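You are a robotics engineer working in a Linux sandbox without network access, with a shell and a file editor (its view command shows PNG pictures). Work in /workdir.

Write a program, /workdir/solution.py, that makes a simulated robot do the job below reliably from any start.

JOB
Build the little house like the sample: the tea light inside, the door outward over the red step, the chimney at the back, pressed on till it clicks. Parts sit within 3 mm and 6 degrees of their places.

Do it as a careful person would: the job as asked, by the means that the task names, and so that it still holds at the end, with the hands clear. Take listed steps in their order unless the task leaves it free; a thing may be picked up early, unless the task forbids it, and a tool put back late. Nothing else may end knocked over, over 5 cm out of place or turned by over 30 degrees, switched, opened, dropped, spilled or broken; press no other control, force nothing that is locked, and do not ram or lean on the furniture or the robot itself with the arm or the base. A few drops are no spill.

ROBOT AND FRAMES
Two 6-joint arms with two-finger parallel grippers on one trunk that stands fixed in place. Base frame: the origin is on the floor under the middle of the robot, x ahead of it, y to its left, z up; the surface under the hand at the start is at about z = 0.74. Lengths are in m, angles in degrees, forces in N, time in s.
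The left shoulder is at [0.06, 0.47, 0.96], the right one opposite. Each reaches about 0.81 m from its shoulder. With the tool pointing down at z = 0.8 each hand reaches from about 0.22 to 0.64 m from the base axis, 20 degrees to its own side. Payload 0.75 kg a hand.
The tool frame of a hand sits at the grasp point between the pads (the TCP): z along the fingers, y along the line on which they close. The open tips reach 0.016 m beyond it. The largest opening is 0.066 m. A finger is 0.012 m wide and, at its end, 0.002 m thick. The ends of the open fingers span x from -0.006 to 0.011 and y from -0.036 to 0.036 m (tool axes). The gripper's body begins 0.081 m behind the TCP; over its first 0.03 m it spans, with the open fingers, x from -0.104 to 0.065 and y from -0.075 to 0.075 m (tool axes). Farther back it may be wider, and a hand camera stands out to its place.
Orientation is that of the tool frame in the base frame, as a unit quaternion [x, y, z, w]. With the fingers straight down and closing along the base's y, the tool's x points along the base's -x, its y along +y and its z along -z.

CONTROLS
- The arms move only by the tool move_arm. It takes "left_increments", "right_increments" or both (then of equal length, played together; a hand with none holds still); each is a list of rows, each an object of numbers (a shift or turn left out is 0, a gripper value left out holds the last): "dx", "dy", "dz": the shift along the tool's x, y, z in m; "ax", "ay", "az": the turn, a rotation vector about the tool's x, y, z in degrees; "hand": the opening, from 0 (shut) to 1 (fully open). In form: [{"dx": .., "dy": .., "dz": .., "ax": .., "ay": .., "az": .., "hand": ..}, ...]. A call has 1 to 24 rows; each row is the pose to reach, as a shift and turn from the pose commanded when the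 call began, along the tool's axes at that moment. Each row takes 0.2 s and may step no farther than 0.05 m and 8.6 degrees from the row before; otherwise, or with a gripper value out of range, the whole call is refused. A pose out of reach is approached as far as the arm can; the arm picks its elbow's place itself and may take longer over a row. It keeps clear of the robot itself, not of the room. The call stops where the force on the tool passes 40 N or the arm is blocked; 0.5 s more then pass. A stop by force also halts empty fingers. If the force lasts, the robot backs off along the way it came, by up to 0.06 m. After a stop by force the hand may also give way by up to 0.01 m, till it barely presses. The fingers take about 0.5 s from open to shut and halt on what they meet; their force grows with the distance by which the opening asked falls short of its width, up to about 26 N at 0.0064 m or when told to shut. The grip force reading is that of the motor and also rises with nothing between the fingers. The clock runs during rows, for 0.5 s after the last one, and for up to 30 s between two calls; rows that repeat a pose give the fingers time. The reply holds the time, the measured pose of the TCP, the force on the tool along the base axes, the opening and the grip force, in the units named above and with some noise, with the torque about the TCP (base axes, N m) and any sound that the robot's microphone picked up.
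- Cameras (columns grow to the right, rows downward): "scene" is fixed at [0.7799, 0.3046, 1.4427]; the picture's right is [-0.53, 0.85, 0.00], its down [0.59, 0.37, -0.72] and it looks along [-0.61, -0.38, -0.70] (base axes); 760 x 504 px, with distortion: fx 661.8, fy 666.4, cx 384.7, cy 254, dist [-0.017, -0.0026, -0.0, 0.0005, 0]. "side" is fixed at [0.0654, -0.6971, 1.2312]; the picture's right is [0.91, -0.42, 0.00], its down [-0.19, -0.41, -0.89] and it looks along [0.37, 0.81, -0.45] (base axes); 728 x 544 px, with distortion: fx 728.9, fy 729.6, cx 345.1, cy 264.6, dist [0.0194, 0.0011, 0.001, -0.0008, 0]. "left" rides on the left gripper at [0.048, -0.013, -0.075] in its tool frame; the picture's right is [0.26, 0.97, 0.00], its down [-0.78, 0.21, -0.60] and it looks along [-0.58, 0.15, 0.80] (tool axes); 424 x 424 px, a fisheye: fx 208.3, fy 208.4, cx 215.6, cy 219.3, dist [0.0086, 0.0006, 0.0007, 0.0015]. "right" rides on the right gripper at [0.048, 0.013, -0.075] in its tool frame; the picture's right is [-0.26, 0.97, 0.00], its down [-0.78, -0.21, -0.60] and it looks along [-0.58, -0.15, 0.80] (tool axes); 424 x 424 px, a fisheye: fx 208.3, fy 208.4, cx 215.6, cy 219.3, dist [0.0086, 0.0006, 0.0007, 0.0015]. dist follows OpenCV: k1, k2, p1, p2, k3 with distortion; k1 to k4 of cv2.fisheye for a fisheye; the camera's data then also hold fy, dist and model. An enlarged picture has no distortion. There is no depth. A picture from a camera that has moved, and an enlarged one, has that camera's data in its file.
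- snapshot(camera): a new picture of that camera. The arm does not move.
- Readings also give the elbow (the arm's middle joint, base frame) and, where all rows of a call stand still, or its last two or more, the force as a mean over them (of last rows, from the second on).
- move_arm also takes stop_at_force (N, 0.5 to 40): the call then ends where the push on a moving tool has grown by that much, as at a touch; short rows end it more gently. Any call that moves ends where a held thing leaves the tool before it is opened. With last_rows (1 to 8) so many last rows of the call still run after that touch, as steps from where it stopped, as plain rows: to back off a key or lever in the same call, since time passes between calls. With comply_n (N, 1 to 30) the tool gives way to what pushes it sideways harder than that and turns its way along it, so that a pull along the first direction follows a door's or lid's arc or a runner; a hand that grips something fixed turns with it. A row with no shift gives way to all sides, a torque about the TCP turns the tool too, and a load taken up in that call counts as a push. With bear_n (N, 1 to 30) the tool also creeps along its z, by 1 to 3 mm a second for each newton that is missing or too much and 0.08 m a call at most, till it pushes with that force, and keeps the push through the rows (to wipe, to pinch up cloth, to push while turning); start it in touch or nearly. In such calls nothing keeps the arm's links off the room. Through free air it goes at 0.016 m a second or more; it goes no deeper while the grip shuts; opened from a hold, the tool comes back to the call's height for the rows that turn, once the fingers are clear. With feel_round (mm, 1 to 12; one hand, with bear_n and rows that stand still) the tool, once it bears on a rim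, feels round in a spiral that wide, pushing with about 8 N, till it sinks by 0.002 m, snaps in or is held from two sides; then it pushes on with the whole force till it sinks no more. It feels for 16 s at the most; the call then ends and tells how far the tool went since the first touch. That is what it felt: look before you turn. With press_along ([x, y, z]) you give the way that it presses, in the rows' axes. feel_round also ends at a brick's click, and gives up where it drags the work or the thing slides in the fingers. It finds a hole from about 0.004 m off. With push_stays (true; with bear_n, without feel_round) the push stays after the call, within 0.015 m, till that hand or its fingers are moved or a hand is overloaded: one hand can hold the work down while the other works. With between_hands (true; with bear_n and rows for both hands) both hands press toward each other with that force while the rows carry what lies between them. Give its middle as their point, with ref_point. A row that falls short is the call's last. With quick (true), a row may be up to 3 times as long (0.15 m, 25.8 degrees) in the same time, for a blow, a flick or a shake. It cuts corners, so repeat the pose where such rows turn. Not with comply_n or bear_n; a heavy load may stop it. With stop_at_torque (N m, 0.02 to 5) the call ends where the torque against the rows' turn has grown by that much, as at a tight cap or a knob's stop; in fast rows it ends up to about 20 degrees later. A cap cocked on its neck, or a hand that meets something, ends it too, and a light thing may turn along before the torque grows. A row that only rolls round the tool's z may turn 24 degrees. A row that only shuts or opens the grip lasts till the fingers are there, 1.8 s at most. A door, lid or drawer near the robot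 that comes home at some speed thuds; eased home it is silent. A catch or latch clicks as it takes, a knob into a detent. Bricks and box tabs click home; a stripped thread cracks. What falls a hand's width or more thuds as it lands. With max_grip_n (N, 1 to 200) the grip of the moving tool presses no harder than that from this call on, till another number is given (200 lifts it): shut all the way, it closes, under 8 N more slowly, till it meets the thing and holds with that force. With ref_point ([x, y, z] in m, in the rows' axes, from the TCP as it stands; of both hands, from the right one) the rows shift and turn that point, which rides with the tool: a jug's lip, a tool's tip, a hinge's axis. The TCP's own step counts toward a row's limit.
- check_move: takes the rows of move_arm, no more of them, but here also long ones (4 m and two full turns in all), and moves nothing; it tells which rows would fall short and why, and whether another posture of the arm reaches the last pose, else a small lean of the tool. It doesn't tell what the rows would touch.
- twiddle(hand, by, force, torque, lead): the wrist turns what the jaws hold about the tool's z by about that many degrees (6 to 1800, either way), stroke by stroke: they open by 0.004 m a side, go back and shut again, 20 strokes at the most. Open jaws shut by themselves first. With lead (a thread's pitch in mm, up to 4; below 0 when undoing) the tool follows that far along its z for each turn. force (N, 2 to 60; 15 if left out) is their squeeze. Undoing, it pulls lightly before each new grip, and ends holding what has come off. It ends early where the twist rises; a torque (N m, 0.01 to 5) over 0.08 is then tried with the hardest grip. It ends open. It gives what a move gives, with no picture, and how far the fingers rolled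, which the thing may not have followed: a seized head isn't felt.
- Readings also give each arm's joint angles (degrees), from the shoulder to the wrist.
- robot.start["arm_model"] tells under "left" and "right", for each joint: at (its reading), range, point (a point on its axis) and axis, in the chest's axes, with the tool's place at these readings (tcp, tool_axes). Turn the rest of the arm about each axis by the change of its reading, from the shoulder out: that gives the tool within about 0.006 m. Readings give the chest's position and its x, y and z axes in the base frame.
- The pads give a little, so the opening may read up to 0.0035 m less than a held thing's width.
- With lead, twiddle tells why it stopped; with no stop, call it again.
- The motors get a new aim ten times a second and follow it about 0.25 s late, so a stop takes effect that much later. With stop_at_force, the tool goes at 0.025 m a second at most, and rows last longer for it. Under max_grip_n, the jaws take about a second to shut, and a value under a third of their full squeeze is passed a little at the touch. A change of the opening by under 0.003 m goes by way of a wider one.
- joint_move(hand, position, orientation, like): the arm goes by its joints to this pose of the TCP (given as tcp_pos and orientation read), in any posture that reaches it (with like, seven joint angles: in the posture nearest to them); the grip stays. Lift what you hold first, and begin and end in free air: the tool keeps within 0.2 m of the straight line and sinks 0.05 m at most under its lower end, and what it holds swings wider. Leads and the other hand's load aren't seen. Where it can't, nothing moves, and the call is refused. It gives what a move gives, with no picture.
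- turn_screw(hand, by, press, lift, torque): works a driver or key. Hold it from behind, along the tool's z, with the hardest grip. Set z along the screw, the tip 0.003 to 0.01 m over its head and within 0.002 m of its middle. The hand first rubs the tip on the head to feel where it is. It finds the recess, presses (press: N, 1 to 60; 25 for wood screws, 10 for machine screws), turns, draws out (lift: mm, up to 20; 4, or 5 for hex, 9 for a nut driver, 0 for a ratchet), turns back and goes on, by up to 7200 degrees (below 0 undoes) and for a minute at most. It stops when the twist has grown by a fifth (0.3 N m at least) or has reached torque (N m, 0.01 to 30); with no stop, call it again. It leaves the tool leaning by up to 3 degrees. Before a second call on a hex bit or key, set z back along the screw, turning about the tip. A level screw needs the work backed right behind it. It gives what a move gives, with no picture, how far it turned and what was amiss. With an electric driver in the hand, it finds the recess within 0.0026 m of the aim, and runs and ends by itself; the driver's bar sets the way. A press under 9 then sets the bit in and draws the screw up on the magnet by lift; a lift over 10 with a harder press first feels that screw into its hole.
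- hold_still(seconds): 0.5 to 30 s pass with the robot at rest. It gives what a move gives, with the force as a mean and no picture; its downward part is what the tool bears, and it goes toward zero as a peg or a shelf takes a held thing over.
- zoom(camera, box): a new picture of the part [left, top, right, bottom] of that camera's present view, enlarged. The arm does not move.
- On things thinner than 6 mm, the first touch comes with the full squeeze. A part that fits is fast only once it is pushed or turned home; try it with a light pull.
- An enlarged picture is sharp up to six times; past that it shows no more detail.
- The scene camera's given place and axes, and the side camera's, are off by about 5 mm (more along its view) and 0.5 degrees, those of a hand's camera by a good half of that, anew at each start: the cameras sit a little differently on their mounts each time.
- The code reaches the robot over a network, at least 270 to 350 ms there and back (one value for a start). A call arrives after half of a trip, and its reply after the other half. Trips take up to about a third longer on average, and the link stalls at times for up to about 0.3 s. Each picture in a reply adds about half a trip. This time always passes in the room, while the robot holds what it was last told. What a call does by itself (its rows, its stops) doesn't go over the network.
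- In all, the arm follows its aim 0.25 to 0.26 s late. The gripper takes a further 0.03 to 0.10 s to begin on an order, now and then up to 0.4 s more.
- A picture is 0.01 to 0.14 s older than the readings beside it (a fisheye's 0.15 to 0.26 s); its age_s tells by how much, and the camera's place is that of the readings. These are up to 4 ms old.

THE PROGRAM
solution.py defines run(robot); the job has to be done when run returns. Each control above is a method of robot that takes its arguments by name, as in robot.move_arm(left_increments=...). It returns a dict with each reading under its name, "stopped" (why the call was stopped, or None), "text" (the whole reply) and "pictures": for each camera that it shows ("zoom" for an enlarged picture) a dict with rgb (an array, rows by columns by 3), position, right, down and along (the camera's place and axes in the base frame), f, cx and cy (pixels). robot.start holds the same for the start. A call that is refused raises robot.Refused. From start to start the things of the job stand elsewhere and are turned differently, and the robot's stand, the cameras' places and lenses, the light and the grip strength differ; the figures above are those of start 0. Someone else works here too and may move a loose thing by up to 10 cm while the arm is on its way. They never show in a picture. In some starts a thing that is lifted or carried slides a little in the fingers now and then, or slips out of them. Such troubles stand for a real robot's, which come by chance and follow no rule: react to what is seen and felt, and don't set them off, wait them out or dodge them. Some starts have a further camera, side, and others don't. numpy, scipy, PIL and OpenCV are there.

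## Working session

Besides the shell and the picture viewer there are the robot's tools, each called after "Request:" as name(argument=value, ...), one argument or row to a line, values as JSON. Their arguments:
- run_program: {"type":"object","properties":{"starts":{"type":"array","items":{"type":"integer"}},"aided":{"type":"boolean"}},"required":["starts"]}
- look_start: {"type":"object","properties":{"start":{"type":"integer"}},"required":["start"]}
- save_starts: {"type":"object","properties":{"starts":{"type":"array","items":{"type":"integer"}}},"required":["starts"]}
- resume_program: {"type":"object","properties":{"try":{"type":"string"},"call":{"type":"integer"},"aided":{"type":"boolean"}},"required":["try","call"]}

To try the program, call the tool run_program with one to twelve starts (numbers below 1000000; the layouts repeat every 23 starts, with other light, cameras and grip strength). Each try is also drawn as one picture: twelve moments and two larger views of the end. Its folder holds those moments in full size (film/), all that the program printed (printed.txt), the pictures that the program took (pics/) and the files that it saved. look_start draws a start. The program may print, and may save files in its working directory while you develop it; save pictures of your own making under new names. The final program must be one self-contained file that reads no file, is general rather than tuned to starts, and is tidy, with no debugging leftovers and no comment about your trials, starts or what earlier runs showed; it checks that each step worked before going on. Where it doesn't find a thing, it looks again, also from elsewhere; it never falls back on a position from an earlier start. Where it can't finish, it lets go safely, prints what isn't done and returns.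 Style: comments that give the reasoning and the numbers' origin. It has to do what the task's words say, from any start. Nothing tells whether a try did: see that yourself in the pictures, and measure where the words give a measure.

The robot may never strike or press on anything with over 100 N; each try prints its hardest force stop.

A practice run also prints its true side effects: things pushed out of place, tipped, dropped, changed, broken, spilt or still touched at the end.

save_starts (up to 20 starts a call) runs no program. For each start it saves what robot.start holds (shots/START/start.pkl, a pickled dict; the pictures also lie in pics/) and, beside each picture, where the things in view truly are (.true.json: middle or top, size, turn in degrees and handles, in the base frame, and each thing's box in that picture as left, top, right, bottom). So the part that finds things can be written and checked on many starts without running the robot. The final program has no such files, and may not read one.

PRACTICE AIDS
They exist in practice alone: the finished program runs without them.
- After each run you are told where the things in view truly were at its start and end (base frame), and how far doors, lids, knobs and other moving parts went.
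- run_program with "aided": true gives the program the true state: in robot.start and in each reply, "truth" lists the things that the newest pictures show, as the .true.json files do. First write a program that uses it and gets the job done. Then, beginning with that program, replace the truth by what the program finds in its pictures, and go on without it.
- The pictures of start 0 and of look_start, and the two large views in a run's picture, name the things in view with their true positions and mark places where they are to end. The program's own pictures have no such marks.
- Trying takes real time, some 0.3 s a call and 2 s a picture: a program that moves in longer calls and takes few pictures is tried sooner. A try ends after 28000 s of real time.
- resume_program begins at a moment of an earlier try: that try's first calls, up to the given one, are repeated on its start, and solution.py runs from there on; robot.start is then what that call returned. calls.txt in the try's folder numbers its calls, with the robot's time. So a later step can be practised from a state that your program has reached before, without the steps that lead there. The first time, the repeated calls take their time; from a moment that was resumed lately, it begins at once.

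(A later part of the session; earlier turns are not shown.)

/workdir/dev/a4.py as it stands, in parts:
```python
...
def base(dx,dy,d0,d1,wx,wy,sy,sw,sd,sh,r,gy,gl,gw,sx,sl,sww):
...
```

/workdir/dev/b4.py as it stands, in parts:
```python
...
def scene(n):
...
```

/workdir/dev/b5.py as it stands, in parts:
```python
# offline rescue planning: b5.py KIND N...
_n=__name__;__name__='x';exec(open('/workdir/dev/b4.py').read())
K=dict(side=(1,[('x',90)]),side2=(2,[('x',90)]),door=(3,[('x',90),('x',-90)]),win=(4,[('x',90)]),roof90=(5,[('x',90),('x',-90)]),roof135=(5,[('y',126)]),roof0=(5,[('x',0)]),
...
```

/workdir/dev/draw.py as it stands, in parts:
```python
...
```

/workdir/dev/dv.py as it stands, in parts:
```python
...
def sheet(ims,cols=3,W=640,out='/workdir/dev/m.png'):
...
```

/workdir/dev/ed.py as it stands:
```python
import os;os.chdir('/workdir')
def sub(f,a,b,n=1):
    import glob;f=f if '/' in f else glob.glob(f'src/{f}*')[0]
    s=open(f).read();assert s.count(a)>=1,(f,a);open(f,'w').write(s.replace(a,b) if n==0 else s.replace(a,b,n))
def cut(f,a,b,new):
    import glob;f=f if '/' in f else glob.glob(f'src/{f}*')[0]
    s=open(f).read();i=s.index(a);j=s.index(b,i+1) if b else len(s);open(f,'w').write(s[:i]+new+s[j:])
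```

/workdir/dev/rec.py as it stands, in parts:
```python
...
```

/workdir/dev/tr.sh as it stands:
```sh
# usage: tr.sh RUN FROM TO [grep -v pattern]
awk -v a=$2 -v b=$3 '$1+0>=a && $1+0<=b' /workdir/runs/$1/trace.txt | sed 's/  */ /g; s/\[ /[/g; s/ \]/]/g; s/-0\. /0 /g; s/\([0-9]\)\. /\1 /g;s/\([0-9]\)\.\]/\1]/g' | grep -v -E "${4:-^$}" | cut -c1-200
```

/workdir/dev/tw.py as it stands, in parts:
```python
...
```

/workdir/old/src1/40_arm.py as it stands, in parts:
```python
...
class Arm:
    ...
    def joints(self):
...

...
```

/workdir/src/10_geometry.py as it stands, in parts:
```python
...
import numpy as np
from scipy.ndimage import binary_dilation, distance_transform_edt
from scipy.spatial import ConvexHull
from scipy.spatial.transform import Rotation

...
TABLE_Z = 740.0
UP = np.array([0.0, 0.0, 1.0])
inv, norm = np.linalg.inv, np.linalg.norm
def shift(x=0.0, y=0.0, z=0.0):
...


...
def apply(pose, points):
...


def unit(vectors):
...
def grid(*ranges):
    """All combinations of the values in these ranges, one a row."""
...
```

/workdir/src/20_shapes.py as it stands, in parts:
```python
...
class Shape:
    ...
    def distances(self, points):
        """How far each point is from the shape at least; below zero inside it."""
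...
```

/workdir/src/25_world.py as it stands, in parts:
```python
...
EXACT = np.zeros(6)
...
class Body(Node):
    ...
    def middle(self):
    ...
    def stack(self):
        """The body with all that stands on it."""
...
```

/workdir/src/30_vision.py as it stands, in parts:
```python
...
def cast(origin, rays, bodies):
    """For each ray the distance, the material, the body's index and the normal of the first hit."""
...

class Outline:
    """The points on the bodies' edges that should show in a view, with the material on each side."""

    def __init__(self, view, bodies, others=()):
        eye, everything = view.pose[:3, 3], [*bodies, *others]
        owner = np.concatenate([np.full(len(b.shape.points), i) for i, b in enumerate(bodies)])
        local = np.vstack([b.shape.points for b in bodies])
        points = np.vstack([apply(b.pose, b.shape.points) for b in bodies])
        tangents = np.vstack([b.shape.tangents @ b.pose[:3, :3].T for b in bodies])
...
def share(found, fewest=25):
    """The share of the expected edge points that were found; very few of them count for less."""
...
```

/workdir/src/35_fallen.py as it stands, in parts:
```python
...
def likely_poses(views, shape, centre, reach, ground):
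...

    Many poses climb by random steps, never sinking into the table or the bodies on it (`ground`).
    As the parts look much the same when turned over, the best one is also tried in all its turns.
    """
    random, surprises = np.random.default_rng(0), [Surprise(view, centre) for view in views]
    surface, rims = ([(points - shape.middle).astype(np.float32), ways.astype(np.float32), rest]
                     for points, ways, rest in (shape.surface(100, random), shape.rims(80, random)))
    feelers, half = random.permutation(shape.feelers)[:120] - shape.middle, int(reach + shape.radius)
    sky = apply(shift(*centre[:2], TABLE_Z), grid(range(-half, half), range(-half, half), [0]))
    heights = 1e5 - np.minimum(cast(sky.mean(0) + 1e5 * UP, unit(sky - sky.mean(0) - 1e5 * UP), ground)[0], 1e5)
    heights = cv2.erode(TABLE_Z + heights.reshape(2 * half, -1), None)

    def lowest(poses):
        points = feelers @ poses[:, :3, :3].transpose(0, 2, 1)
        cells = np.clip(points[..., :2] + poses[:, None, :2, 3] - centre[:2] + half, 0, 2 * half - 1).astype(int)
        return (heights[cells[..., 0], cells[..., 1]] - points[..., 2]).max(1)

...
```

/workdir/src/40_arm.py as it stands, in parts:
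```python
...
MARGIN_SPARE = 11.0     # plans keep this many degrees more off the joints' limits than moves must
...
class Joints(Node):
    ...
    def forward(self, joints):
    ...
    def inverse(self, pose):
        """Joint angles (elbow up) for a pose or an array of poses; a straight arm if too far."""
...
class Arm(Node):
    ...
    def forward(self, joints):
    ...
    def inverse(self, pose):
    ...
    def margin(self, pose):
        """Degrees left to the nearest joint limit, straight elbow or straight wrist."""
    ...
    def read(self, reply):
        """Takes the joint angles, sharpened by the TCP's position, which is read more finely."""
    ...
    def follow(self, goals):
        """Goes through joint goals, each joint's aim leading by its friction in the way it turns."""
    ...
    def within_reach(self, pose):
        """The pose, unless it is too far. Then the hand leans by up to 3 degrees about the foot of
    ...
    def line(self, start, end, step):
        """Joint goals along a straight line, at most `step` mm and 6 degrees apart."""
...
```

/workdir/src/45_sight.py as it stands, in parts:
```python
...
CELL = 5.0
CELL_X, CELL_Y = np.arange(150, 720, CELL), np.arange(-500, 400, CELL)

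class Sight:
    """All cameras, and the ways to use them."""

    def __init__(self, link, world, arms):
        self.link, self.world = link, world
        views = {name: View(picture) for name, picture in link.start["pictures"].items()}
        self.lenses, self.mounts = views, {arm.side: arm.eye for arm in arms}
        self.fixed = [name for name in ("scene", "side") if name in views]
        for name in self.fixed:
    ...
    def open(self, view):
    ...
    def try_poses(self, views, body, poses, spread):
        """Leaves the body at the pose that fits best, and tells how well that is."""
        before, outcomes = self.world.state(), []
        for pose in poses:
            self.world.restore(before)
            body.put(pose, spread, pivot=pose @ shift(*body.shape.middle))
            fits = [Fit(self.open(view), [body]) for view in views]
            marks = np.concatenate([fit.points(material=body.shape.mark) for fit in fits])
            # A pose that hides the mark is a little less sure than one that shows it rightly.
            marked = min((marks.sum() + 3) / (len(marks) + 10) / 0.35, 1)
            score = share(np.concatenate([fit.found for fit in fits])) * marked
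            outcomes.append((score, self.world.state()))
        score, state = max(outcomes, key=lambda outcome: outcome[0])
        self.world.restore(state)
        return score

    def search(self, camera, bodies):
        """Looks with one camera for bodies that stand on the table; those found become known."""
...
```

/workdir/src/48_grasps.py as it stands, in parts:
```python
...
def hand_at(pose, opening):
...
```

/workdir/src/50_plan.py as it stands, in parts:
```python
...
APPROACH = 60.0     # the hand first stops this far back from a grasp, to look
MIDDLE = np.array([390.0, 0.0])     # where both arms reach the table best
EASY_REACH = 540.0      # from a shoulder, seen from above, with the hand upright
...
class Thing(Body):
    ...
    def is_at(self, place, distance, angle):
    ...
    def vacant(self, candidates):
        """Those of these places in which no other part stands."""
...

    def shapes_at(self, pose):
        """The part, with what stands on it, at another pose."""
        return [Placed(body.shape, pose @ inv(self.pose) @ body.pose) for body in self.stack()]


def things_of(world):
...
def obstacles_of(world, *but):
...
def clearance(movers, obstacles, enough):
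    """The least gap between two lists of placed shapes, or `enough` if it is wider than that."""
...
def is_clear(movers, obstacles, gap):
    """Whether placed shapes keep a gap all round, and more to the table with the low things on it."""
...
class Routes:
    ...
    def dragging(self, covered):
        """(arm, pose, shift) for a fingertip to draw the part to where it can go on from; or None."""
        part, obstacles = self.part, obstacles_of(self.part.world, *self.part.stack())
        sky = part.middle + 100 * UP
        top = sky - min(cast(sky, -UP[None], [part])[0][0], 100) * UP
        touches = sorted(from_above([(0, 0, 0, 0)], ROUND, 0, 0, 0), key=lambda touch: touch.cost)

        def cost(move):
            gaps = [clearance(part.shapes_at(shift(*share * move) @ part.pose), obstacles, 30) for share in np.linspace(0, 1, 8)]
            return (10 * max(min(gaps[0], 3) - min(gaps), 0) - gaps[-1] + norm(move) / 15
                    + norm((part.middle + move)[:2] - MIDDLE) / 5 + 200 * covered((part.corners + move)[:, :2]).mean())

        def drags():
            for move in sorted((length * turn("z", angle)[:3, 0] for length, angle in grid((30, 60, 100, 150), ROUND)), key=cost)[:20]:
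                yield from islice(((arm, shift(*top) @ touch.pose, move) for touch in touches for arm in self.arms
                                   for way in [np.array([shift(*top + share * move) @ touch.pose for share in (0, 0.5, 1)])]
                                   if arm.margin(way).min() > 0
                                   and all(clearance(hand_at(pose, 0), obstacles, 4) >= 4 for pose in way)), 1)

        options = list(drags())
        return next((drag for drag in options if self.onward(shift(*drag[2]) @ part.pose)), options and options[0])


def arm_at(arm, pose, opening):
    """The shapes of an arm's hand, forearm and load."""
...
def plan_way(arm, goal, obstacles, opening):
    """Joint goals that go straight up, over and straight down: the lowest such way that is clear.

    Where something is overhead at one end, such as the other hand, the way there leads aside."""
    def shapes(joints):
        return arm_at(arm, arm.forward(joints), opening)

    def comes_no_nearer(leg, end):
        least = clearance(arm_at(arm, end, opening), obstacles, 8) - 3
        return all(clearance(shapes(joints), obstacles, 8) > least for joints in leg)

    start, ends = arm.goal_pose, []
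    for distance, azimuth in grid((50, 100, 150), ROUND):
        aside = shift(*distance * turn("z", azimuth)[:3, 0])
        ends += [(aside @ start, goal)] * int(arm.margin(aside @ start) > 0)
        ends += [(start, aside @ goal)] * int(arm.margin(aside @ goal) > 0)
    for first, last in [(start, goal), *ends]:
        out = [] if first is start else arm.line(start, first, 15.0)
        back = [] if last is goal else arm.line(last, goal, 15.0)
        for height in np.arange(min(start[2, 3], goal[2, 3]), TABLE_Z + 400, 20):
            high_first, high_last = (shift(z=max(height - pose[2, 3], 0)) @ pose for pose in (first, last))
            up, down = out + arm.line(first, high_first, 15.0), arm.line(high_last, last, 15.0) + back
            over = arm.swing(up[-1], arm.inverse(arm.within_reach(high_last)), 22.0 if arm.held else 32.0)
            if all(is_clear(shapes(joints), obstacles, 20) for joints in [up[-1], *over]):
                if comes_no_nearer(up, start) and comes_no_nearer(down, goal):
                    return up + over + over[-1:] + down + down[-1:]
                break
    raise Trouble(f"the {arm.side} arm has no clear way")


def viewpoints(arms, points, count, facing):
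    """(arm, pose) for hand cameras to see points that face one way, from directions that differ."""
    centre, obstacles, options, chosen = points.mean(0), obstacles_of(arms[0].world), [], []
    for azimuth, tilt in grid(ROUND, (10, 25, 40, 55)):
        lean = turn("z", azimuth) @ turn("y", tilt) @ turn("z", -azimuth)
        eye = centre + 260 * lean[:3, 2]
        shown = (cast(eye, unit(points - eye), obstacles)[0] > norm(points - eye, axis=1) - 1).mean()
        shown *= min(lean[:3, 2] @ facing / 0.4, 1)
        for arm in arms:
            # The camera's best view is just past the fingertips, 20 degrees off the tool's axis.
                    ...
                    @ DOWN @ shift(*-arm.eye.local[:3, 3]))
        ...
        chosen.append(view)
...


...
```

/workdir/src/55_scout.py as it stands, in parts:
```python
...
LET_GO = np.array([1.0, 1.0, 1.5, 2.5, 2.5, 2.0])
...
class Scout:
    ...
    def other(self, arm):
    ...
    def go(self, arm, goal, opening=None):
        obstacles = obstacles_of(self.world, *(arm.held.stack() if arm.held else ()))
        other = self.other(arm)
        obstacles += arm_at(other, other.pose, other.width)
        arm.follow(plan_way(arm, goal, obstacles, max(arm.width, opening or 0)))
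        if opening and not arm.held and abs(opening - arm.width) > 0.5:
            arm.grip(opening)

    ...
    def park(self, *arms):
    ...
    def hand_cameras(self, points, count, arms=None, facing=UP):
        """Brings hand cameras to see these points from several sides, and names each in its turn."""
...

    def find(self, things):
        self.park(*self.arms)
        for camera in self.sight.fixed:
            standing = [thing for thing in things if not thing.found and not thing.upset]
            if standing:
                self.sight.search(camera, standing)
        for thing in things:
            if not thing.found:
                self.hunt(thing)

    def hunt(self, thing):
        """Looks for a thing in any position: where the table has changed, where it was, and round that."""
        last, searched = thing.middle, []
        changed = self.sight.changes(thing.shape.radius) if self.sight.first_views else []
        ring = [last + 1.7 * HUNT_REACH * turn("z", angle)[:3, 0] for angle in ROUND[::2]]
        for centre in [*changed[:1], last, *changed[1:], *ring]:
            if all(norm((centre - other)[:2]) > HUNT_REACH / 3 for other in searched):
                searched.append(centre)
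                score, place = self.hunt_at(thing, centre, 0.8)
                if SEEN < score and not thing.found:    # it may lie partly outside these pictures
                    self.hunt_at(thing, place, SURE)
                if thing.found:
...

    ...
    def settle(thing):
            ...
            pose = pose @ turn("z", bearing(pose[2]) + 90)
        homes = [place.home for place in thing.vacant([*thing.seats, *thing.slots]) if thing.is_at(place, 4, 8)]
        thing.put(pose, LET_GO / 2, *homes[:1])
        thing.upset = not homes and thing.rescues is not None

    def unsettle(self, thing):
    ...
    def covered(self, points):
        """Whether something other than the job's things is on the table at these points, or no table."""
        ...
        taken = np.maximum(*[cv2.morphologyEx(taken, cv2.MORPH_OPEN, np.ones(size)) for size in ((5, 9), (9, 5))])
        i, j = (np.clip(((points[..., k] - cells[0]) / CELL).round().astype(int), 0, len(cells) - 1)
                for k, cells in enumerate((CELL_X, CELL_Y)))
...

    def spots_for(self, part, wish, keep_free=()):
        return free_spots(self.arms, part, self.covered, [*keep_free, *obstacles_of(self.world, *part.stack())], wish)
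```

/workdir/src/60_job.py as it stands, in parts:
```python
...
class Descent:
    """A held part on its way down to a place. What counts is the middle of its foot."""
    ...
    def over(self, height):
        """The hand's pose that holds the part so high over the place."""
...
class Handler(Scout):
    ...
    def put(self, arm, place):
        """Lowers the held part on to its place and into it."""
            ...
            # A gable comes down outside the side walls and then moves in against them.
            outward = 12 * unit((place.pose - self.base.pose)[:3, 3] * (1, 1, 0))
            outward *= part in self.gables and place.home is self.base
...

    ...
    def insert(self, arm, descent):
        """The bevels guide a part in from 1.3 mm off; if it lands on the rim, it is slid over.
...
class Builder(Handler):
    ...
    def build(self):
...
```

```bash
cd /workdir; sh dev/tr.sh 023_start51 7 60 "glide|see|sample|base|holder|roof" | cut -c1-130 | head -22; echo; python3 dev/tw.py 023_start66 side 160 4 | cut -c1-900;  sh dev/tr.sh 023_start66 150 305 "glide|see|TAKE|PUT" | cut -c1-170 | head -40
```

```text
 20 21 try scene tea light 0.98 [338 -71 740 0 0 -2] 
 20 21 try scene tea light 0.99 [337 -71 740 0 0 177] 
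 21 21 try scene chimney 0.02 [620 -388 740 0 0 0] 
 21 21 try scene chimney 0.01 [659 -390 740 0 0 -180] 
 22 21 try scene chimney 0.01 [444 333 740 0 0 -1] 
 22 21 try scene chimney 0.01 [405 334 740 0 0 179] 
 23 21 try scene chimney 0.00 [321 332 740 0 0 0] 
 23 21 try scene chimney 0.06 [283 333 740 0 0 -180] 
 32 21 try side chimney 0.01 [293 308 740 0 0 -0] 
 32 21 try side chimney 0.02 [331 308 740 0 0 180] 
 33 21 try side chimney 0.18 [591 -158 740 0 0 1] 
 33 21 try side chimney 0.30 [627 -157 740 0 0 -179] 
 34 21 try side chimney 0.01 [293 -372 740 0 0 -0] 
 34 21 try side chimney 0.02 [258 -371 740 0 0 179] 
 34 21 HUNT chimney
 34 21 HUNT_AT chimney [390 0 752] 
 46 71 likely [411 -67 755] tilt 85 15s [35, 36, 39, 43, 46]
 46 71 try scene chimney 0.01 [390 -39 755 -114 -15 -119] [0.06 0.05 0.06 0.06 0.06 0.07 0.06 0.04] [35, 36, 39, 43, 46]
 46 71 HUNT_AT chimney [483.5 0 752] 
 60 114 likely [481 -46 774] tilt 148 10s [47, 48, 52, 55, 60]
 60 114 try scene chimney 0.38 [473 -50 773 -119 -41 -58] [0.21 0.22 0.34 0.19 0.29 0.38 0.35 0.33] [47, 48, 52, 55, 60]
 60 114 HUNT_AT chimney [436.8 81 752] 

162 side wall 471 79 800 0 -1 | 166 side wall 148 77 76 155 102 | 166 side wall 479 -127 792 0 73 | 167 side wall 144 86 76 151 107 | 168 side wall 126 108 77 155 120 | 168 side wall 479 -127 792 0 73 | 169 side wall 117 117 76 154 125 | 170 side wall 98 133 76 155 133 | 170 side wall 479 -127 792 0 73 | 171 side wall 80 142 77 157 142 | 173 side wall 72 138 77 171 153 | 173 side wall 479 -127 792 0 73 | 179 side wall 72 140 79 180 153 | 
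 165 358 DELIVER left P(base [415 -108 766])
 166 358 !! move_arm {'stopped': 'stopped in row 13 (left hand): the held thing left the tool; the commanded pose is now the measured one', 'heard': 'thud, thud'}
 166 363 TROUBLE the side wall slipped out of the fingers
 166 363 RECOVER
 172 378 FIND side wall
 173 384 HUNT side wall
 175 384 HUNT_AT side wall [525 -195 750] 
 187 405 likely [473 -130 800] tilt 5 10s [176, 177, 181, 184, 187]
 187 405 try scene side wall 0.56 [490 -102 796 55 -75 56] [0.52 0.37 0.23 0.06 0.41 0.27 0.56 0.27] [176, 177, 181, 184, 187]
 187 405 HUNT_AT side wall [482.1 -125.8 796.7] 
 200 442 likely [510 -139 768] tilt 21 9s [188, 189, 192, 195, 200]
 200 442 try scene side wall 0.01 [496 -185 759 -56 57 52] [0.04 0.01 0.05 0.03 0.04 0.04 0.03 0.04] [188, 189, 192, 195, 200]
 200 442 HUNT_AT side wall [476.1 77.2 949.1] 
 214 476 likely [479 127 799] tilt 177 10s [201, 202, 206, 210, 214]
 214 476 try scene side wall 0.44 [474 121 766 2 4 -7] [0.18 0.3 0.33 0.29 0.28 0.44 0.33 0.27 0.15 0.15] [201, 202, 206, 210, 214]
 214 476 HUNT_AT side wall [420 130 750] 
 229 514 likely [442 92 793] tilt 177 11s [215, 216, 221, 225, 229]
 229 514 try scene side wall 0.45 [466 120 815 -5 180 1] [0.32 0.43 0.45 0.34 0.33 0.21 0.18 0.28] [215, 216, 221, 225, 229]
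 229 514 HUNT_AT side wall [569.6 77.2 949.1] 
 243 548 likely [512 34 780] tilt 72 11s [230, 231, 235, 239, 243]
 243 548 try scene side wall 0.15 [510 7 771 -53 -60 -84] [0.23 0.18 0.12 0.14 0.18 0.13 0.19 0.16] [230, 231, 235, 239, 243]
 243 548 HUNT_AT side wall [522.8 158.1 949.1] 
 258 586 likely [470 129 791] tilt 172 10s [244, 245, 250, 254, 258]
 258 586 try scene side wall 0.19 [471 125 757 -10 6 -3] [0.19 0.2 0.17 0.16 0.21 0.25 0.25 0.21] [244, 245, 250, 254, 258]
 258 586 HUNT_AT side wall [429.3 158.1 949.1] 
 272 621 likely [363 154 772] tilt 12 9s [259, 260, 264, 268, 272]
 272 621 try scene side wall 0.01 [360 149 794 127 123 15] [0.02 0.01 0.07 0.06 0.02 0.03 0.02 0.02] [259, 260, 264, 268, 272]
 272 621 HUNT_AT side wall [382.6 77.2 949.1] 
 287 664 likely [312 37 758] tilt 83 8s [273, 274, 279, 283, 287]
 287 664 try scene side wall 0.00 [314 68 759 87 31 -31] [0.01 0.02 0.01 0.01 0.01 0.01 0.02 0.01] [273, 274, 279, 283, 287]
 287 664 HUNT_AT side wall [429.3 -3.8 949.1] 
 303 708 likely [461 6 756] tilt 89 7s [288, 289, 294, 298, 303]
 303 708 try scene side wall 0.81 [435 11 752 68 70 67] [0.58 0.81 0.71 0.68 0.73 0.37 0.59 0.32 0.11 0.11] [288, 289, 294, 298, 303]
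 303 708 => side wall [460.6 10.5 752.2] tilt 90 yaw 89 TRUE [479 -127 792] tilt 0 yaw 73.0
 303 708 => side wall [460.6 10.5 752.2] tilt 90 yaw 89 TRUE [479 -127 792] tilt 0 yaw 73.0
 303 708 ADVANCE side wall
 303 708 TROUBLE no arm can bring the side wall to its place
 303 708 RECOVER
 304 708 INSPECT side wall side wall
 305 708 ADVANCE side wall
```

```bash
cd /workdir; python3 - <<'E'
exec(open('dev/ed.py').read())
sub('10','''from scipy.ndimage import binary_dilation, distance_transform_edt
from scipy.spatial import ConvexHull
''','''from scipy.ndimage import binary_dilation, distance_transform_edt, grey_dilation
from scipy.sparse import coo_matrix
from scipy.sparse.csgraph import dijkstra
from scipy.spatial import ConvexHull, KDTree
''')
sub('30','''class Outline:''','''def relief(spots, bodies):
    """How high the bodies, or else the table, reach at these spots (x, y)."""
    far = 1e6   # from so high up, all rays are as good as upright
    eye = np.r_[spots.mean(0), TABLE_Z + far]
    return eye[2] - np.minimum(cast(eye, unit(np.insert(spots, 2, TABLE_Z, axis=1) - eye), bodies)[0], far)


class Outline:''')
cut('35','    sky = apply','    def lowest','''    spots = centre[:2] + grid(range(-half, half), range(-half, half))
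    heights = cv2.erode(relief(spots, ground).reshape(2 * half, -1), None)

''')
sub('45','''class Sight:''','''def cells_at(points):
    """The indices of the table's cells under these points."""
    return tuple(np.clip(((points[..., k] - cells[0]) / CELL).round().astype(int), 0, len(cells) - 1)
                 for k, cells in enumerate((CELL_X, CELL_Y)))


class Sight:''')
cut('55','        i, j = (np.clip','    def spots_for','''        return taken[cells_at(points)] > 0

''')
sub('50','''def viewpoints(''','''def plan_carry(arm, goal, obstacles, covered):
    """Joint goals that carry the held part low, round other things and away from the table's edge,
    so that it would not bounce far if it slipped. Empty if the arm can't go that way.

    The way is sought among the poses of the direct swing, each shifted aside by various amounts
    and lowered as far as it may be."""
    cells, step = grid(CELL_X, CELL_Y), 15.0
    off = np.hypot(*np.mgrid[-4:5, -4:5]) * CELL
    ball = np.where(off < GAP + 2, np.sqrt(np.abs((GAP + 2) ** 2 - off ** 2)), -np.inf)
    floor = grey_dilation(np.maximum(relief(cells, obstacles), TABLE_Z + 10).reshape(len(CELL_X), -1), structure=ball)
    room = CELL * distance_transform_edt(~covered(cells).reshape(floor.shape))

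    swing = [arm.goal, *arm.swing(arm.goal, arm.inverse(arm.within_reach(goal)), step)]
    nodes = grid(range(len(swing)), range(-8, 9), range(-8, 9))
    poses = np.array([arm.forward(joints) for joints in swing])[nodes[:, 0].astype(int)]
    poses[:, :2, 3] += step * nodes[:, 1:]
    lifts = []
    for shape, pose in [*hand_at(np.eye(4), arm.width), *arm.held.shapes_at(arm.held.local)]:
        points = apply(pose, shape.feelers) @ poses[:, :3, :3].transpose(0, 2, 1) + poses[:, None, :3, 3]
        lifts.append((floor[cells_at(points)] - points[..., 2]).max(1))
    poses[:, 2, 3] += np.max(lifts, axis=0)

    # A part bounces about as far as it falls.
    middles = (poses @ arm.held.local @ (*arm.held.shape.middle, 1))[:, :3]
    fall = middles[:, 2] - middles[:, 2].min() + 10 + GAP
    beyond = arm.margin(poses) < -MARGIN_SPARE
    risks = fall / 400 + np.exp(-room[cells_at(middles)] / fall) + 100 * beyond
    a, b = KDTree(nodes).query_pairs(1.8, output_type="ndarray").T
    lengths = norm(middles[a] - middles[b], axis=1) + 5
    graph = coo_matrix((lengths * (risks[a] + risks[b]), (a, b)), (len(nodes), len(nodes)))
    first, *_, last = np.flatnonzero(~nodes[:, 1:].any(1))
    onward, way = dijkstra(graph, False, last, return_predecessors=True)[1], [first]
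    while way[-1] != last:
        way.append(onward[way[-1]])
    if beyond[way].any():
        return []

    goals = []
    for here, there in zip([arm.goal_pose, *poses[way]], [*poses[way], goal]):
        rise = (there - here)[2, 3]
        if abs(rise) > step:    # go round the corner of a high step
            corner = shift(z=rise) @ here if rise > 0 else shift(z=-rise) @ there
            goals, here = goals + arm.line(here, corner, 20.0), corner
        goals += arm.line(here, there, 20.0)
    return goals + goals[-1:]


def viewpoints(''')
sub('50','MIDDLE = np','GAP = 20.0      # to keep from all things while travelling; the hand may stray by half of it\nMIDDLE = np')
sub('50','is_clear(shapes(joints), obstacles, 20)','is_clear(shapes(joints), obstacles, GAP)')
sub('50','''        sky = part.middle + 100 * UP
        top = sky - min(cast(sky, -UP[None], [part])[0][0], 100) * UP
''','''        top = np.r_[part.middle[:2], max(*relief(part.middle[None, :2], [part]), part.middle[2])]
''')
cut('55','        other = self.other(arm)\n','        if opening and','''        other = self.other(arm)
        way = arm.held and plan_carry(arm, goal, obstacles, self.covered)
        obstacles += arm_at(other, other.pose, other.width)
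        arm.follow(way or plan_way(arm, goal, obstacles, max(arm.width, opening or 0)))
''')
sub('60','outward = 12 * unit','outward = (GAP + 8) * unit')
# plausibility
sub('45','''            score = share(np.concatenate([fit.found for fit in fits])) * marked
''','''            score = share(np.concatenate([fit.found for fit in fits])) * marked * body.has_room()
''')
sub('50','''    def shapes_at(''','''    def homes(self):
        """That on which the thing stands in a seat or a slot: a list of one, or empty."""
        return [place.home for place in self.vacant([*self.seats, *self.slots]) if self.is_at(place, 4, 8)][:1]

    def has_room(self):
        """Whether the thing can be where it is thought to be: no more than a tab of it is inside others."""
        points = apply(self.pose, self.shape.feelers)
        inside = [shape.distances(apply(inv(pose), points)) < -0.5 for shape, pose in obstacles_of(self.world, *self.stack())]
        return np.any(inside, axis=0).mean() < 0.25 or bool(self.homes())

    def shapes_at(''')
sub('55','''        homes = [place.home for place in thing.vacant([*thing.seats, *thing.slots]) if thing.is_at(place, 4, 8)]
        thing.put(pose, LET_GO / 2, *homes[:1])
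        thing.upset = not homes and thing.rescues is not None
''','''        thing.put(pose, LET_GO / 2, *thing.homes())
        thing.upset = thing.parent is None and thing.rescues is not None
''')
cut('55','    def find(self','    def hunt(','''    def find(self, things):
        self.park(*self.arms)
        sweep = self.sweep()
        while standing := [thing for thing in things if not thing.found and not thing.upset]:
            camera = next(sweep, None)
            if camera is None:
                break
            self.sight.search(camera, standing)
        for thing in things:
            if not thing.found:
                self.hunt(thing)

    def sweep(self):
        """Names the fixed cameras, then brings hand cameras over the table, strip by strip. They look
        away from the robot, so that even at the table's edge a dark thing shows against white."""
        yield from self.sight.fixed
        for x, y in grid((290, 440), (-50, 100, -200, -350)):
            points = grid((x - 60, x, x + 60), (y - 60, y + 60), [TABLE_Z + 10])
            yield from self.hand_cameras(points, 1, facing=np.array([-1.0, 0.0, 0.2]))

''')
E
python3 --version
cat > dev/b6.py <<'E'
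# draws the carries of the offline planner
__name__='x';exec(open('/workdir/dev/b4.py').read());ims=[]
for n in map(int,sys.argv[1:]):
    B=scene(n);im=np.repeat((~B.covered(grid(CELL_X,CELL_Y)).reshape(len(CELL_X),-1,1)*200+40).astype('u1'),3,2);im=cv2.resize(im,None,fx=5,fy=5,interpolation=0)
    P=lambda p:(np.asarray(p)[...,1::-1]+(502,-148)).astype(np.int32)
    for t in things_of(B.world): cv2.polylines(im,[cv2.convexHull(P(t.corners))],1,(150,150,150),1)
    d0=B.deliver;out=[]
    def deliver(a,pl):
        p=a.held;a.goal=a.joints.readings=a.inverse(shift(z=20)@p.pose@a.grasp.pose);p.put(shift(z=20)@p.pose,EXACT,a)
        ow=28*unit((pl.pose-B.base.pose)[:3,3]*(1,1,0))*(p in B.gables);goal=shift(*ow)@Descent(a,pl).over(pl.depth+20);ob=obstacles_of(B.world,p);t0=time.time()
        way=plan_carry(a,goal,ob,B.covered);dt=time.time()-t0;old=plan_way(a,goal,ob,a.width)
        low=lambda w:np.array([apply(a.forward(q)@p.local,p.shape.corners)[:,2].min()-740 for q in w])
        if way:
            M=np.array([apply(a.forward(q)@p.local,p.shape.middle) for q in way]);h=low(way)
            for u,v,z in zip(M,M[1:],h): cv2.line(im,P(u).tolist(),P(v).tolist(),(int(min(255,max(0,z-30)*3)),int(max(0,200-z*2)),0),2)
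            out.append('%s n%d/%d h%.0f,%.0f/%.0f,%.0f gap%.0f'%(p.name[:3],len(way),len(old),h.mean(),h.max(),low(old).mean(),low(old).max(),min(clearance(arm_at(a,a.forward(q),a.width),ob,30) for q in way[3:-3] or way)))
        else: out.append(p.name+' NONE')
        d0(a,pl)
    B.deliver=deliver;B.build();print(n,*out)
    cv2.polylines(im,[cv2.convexHull(P(B.base.corners))],1,(0,0,255),1);ims.append(im[:520,50:830])
sheet(ims,3,520)
E
time python3 dev/b6.py 20 1 2 3 5 7
```

```text
Python 3.13.15
20 tea n14/14 h43,51/55,61 gap14 sid n28/23 h48,79/74,88 gap14 sid n43/41 h46,83/123,168 gap13 doo n34/26 h37,49/94,119 gap12 win n20/14 h38,46/48,51 gap16 roo n56/39 h63,142/136,160 gap12 chi n47/20 h84,174/140,183 gap11
1 tea n15/14 h42,51/55,60 gap17 chi n12/14 h30,34/49,61 gap19 sid n29/20 h47,77/81,98 gap14 sid n30/27 h48,81/112,149 gap15 doo n25/27 h39,47/103,128 gap14 win n22/18 h38,46/47,48 gap16 roo n28/27 h70,117/128,162 gap13 chi n61/37 h65,174/160,185 gap11
2 tea n20/16 h40,48/56,61 gap15 roo n12/12 h30,32/35,40 gap30 chi n12/12 h30,32/35,41 gap30 sid n28/28 h53,78/86,108 gap11 sid n33/35 h47,80/127,168 gap14 doo n28/23 h67,107/89,110 gap18 win n14/13 h40,46/47,48 gap20 roo n36/28 h80,146/131,168 gap13 chi n40/22 h83,175/145,186 gap14
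3 tea n30/26 h42,48/77,90 gap15 sid n36/24 h51,79/76,88 gap15 sid n37/31 h44,79/118,148 gap15 doo n36/25 h42,59/93,119 gap12 win n16/13 h39,46/48,51 gap16 roo n39/33 h61,114/133,161 gap12 chi n25/20 h97,175/140,183 gap14
5 tea n17/14 h41,48/56,62 gap16 sid n29/22 h55,79/76,88 gap14 sid n41/29 h47,79/116,149 gap13 doo n27/25 h38,47/94,120 gap14 win n15/13 h40,46/48,51 gap20 roo n36/31 h61,117/132,162 gap13 chi n51/34 h84,173/163,200 gap9
7 tea n16/13 h41,51/55,60 gap15 sid n30/21 h50,78/79,97 gap14 sid n29/27 h50,79/116,159 gap14 doo n31/27 h39,49/93,111 gap12 win n30/29 h36,46/96,119 gap12 roo n34/29 h71,132/130,160 gap15 chi n41/27 h80,175/150,180 gap14
real	0m49.182s
user	0m37.624s
sys	0m12.006s
```

View /workdir/dev/m.png

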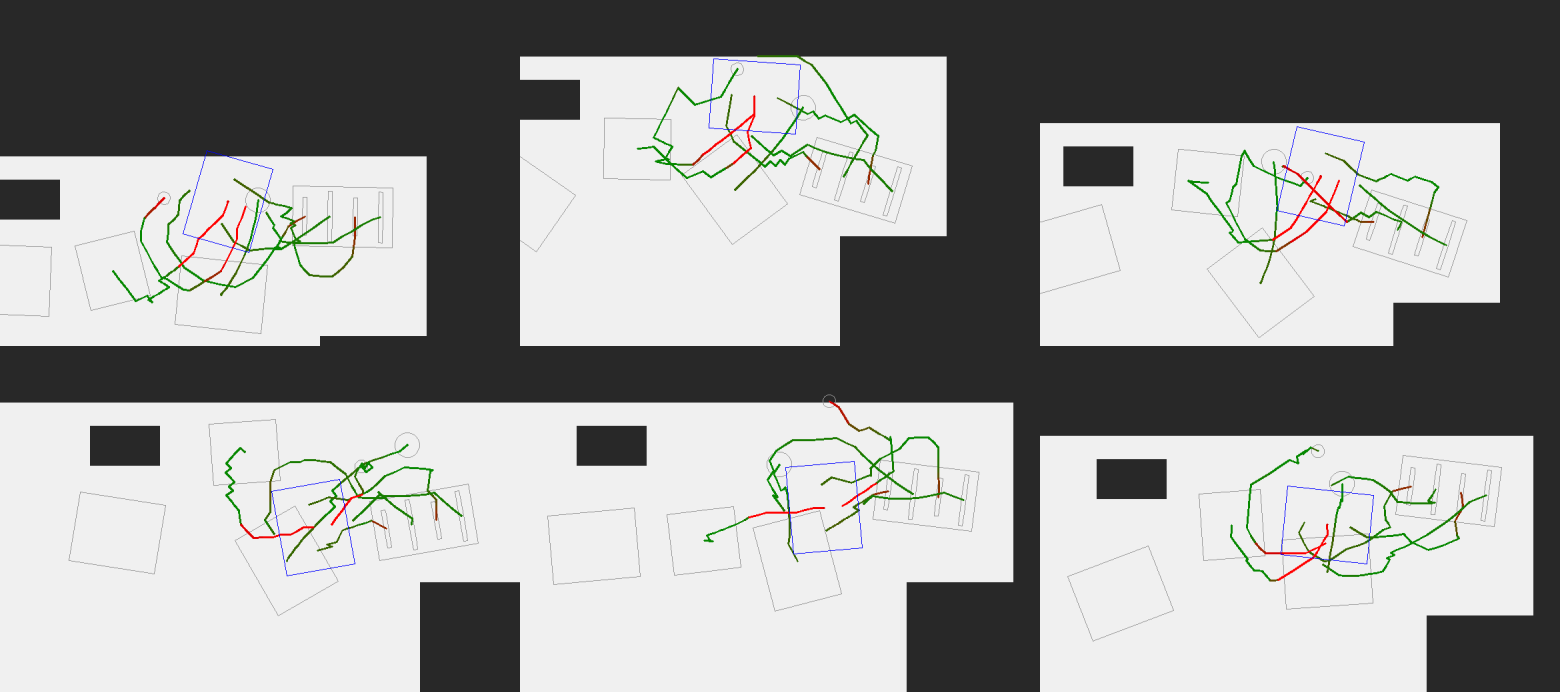

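```bash
cd /workdir && ls && wc -l src/* && cat mk.sh build.py && ls runs | tail -5
```

```text
build.py
dev
mk.sh
old
pics
runs
shots
solution.py
src
start0
   102 src/10_geometry.py
   171 src/20_shapes.py
   107 src/25_world.py
   330 src/30_vision.py
   119 src/35_fallen.py
   266 src/40_arm.py
   175 src/45_sight.py
    79 src/48_grasps.py
   509 src/50_plan.py
   243 src/55_scout.py
   372 src/60_job.py
  2473 total
cd /workdir && python3 build.py dev/draw.py dev/rec.py dev/trace.py "$@"
import glob,sys
s=''.join(open(f).read() for f in sorted(glob.glob('/workdir/src/*.py')))
for f in sys.argv[1:]: s+='\n'+open(f).read()
open('/workdir/solution.py','w').write(s.rstrip()+'\n')
compile(s,'solution.py','exec')
023_start54
023_start55
023_start57
023_start66
023_start71
```

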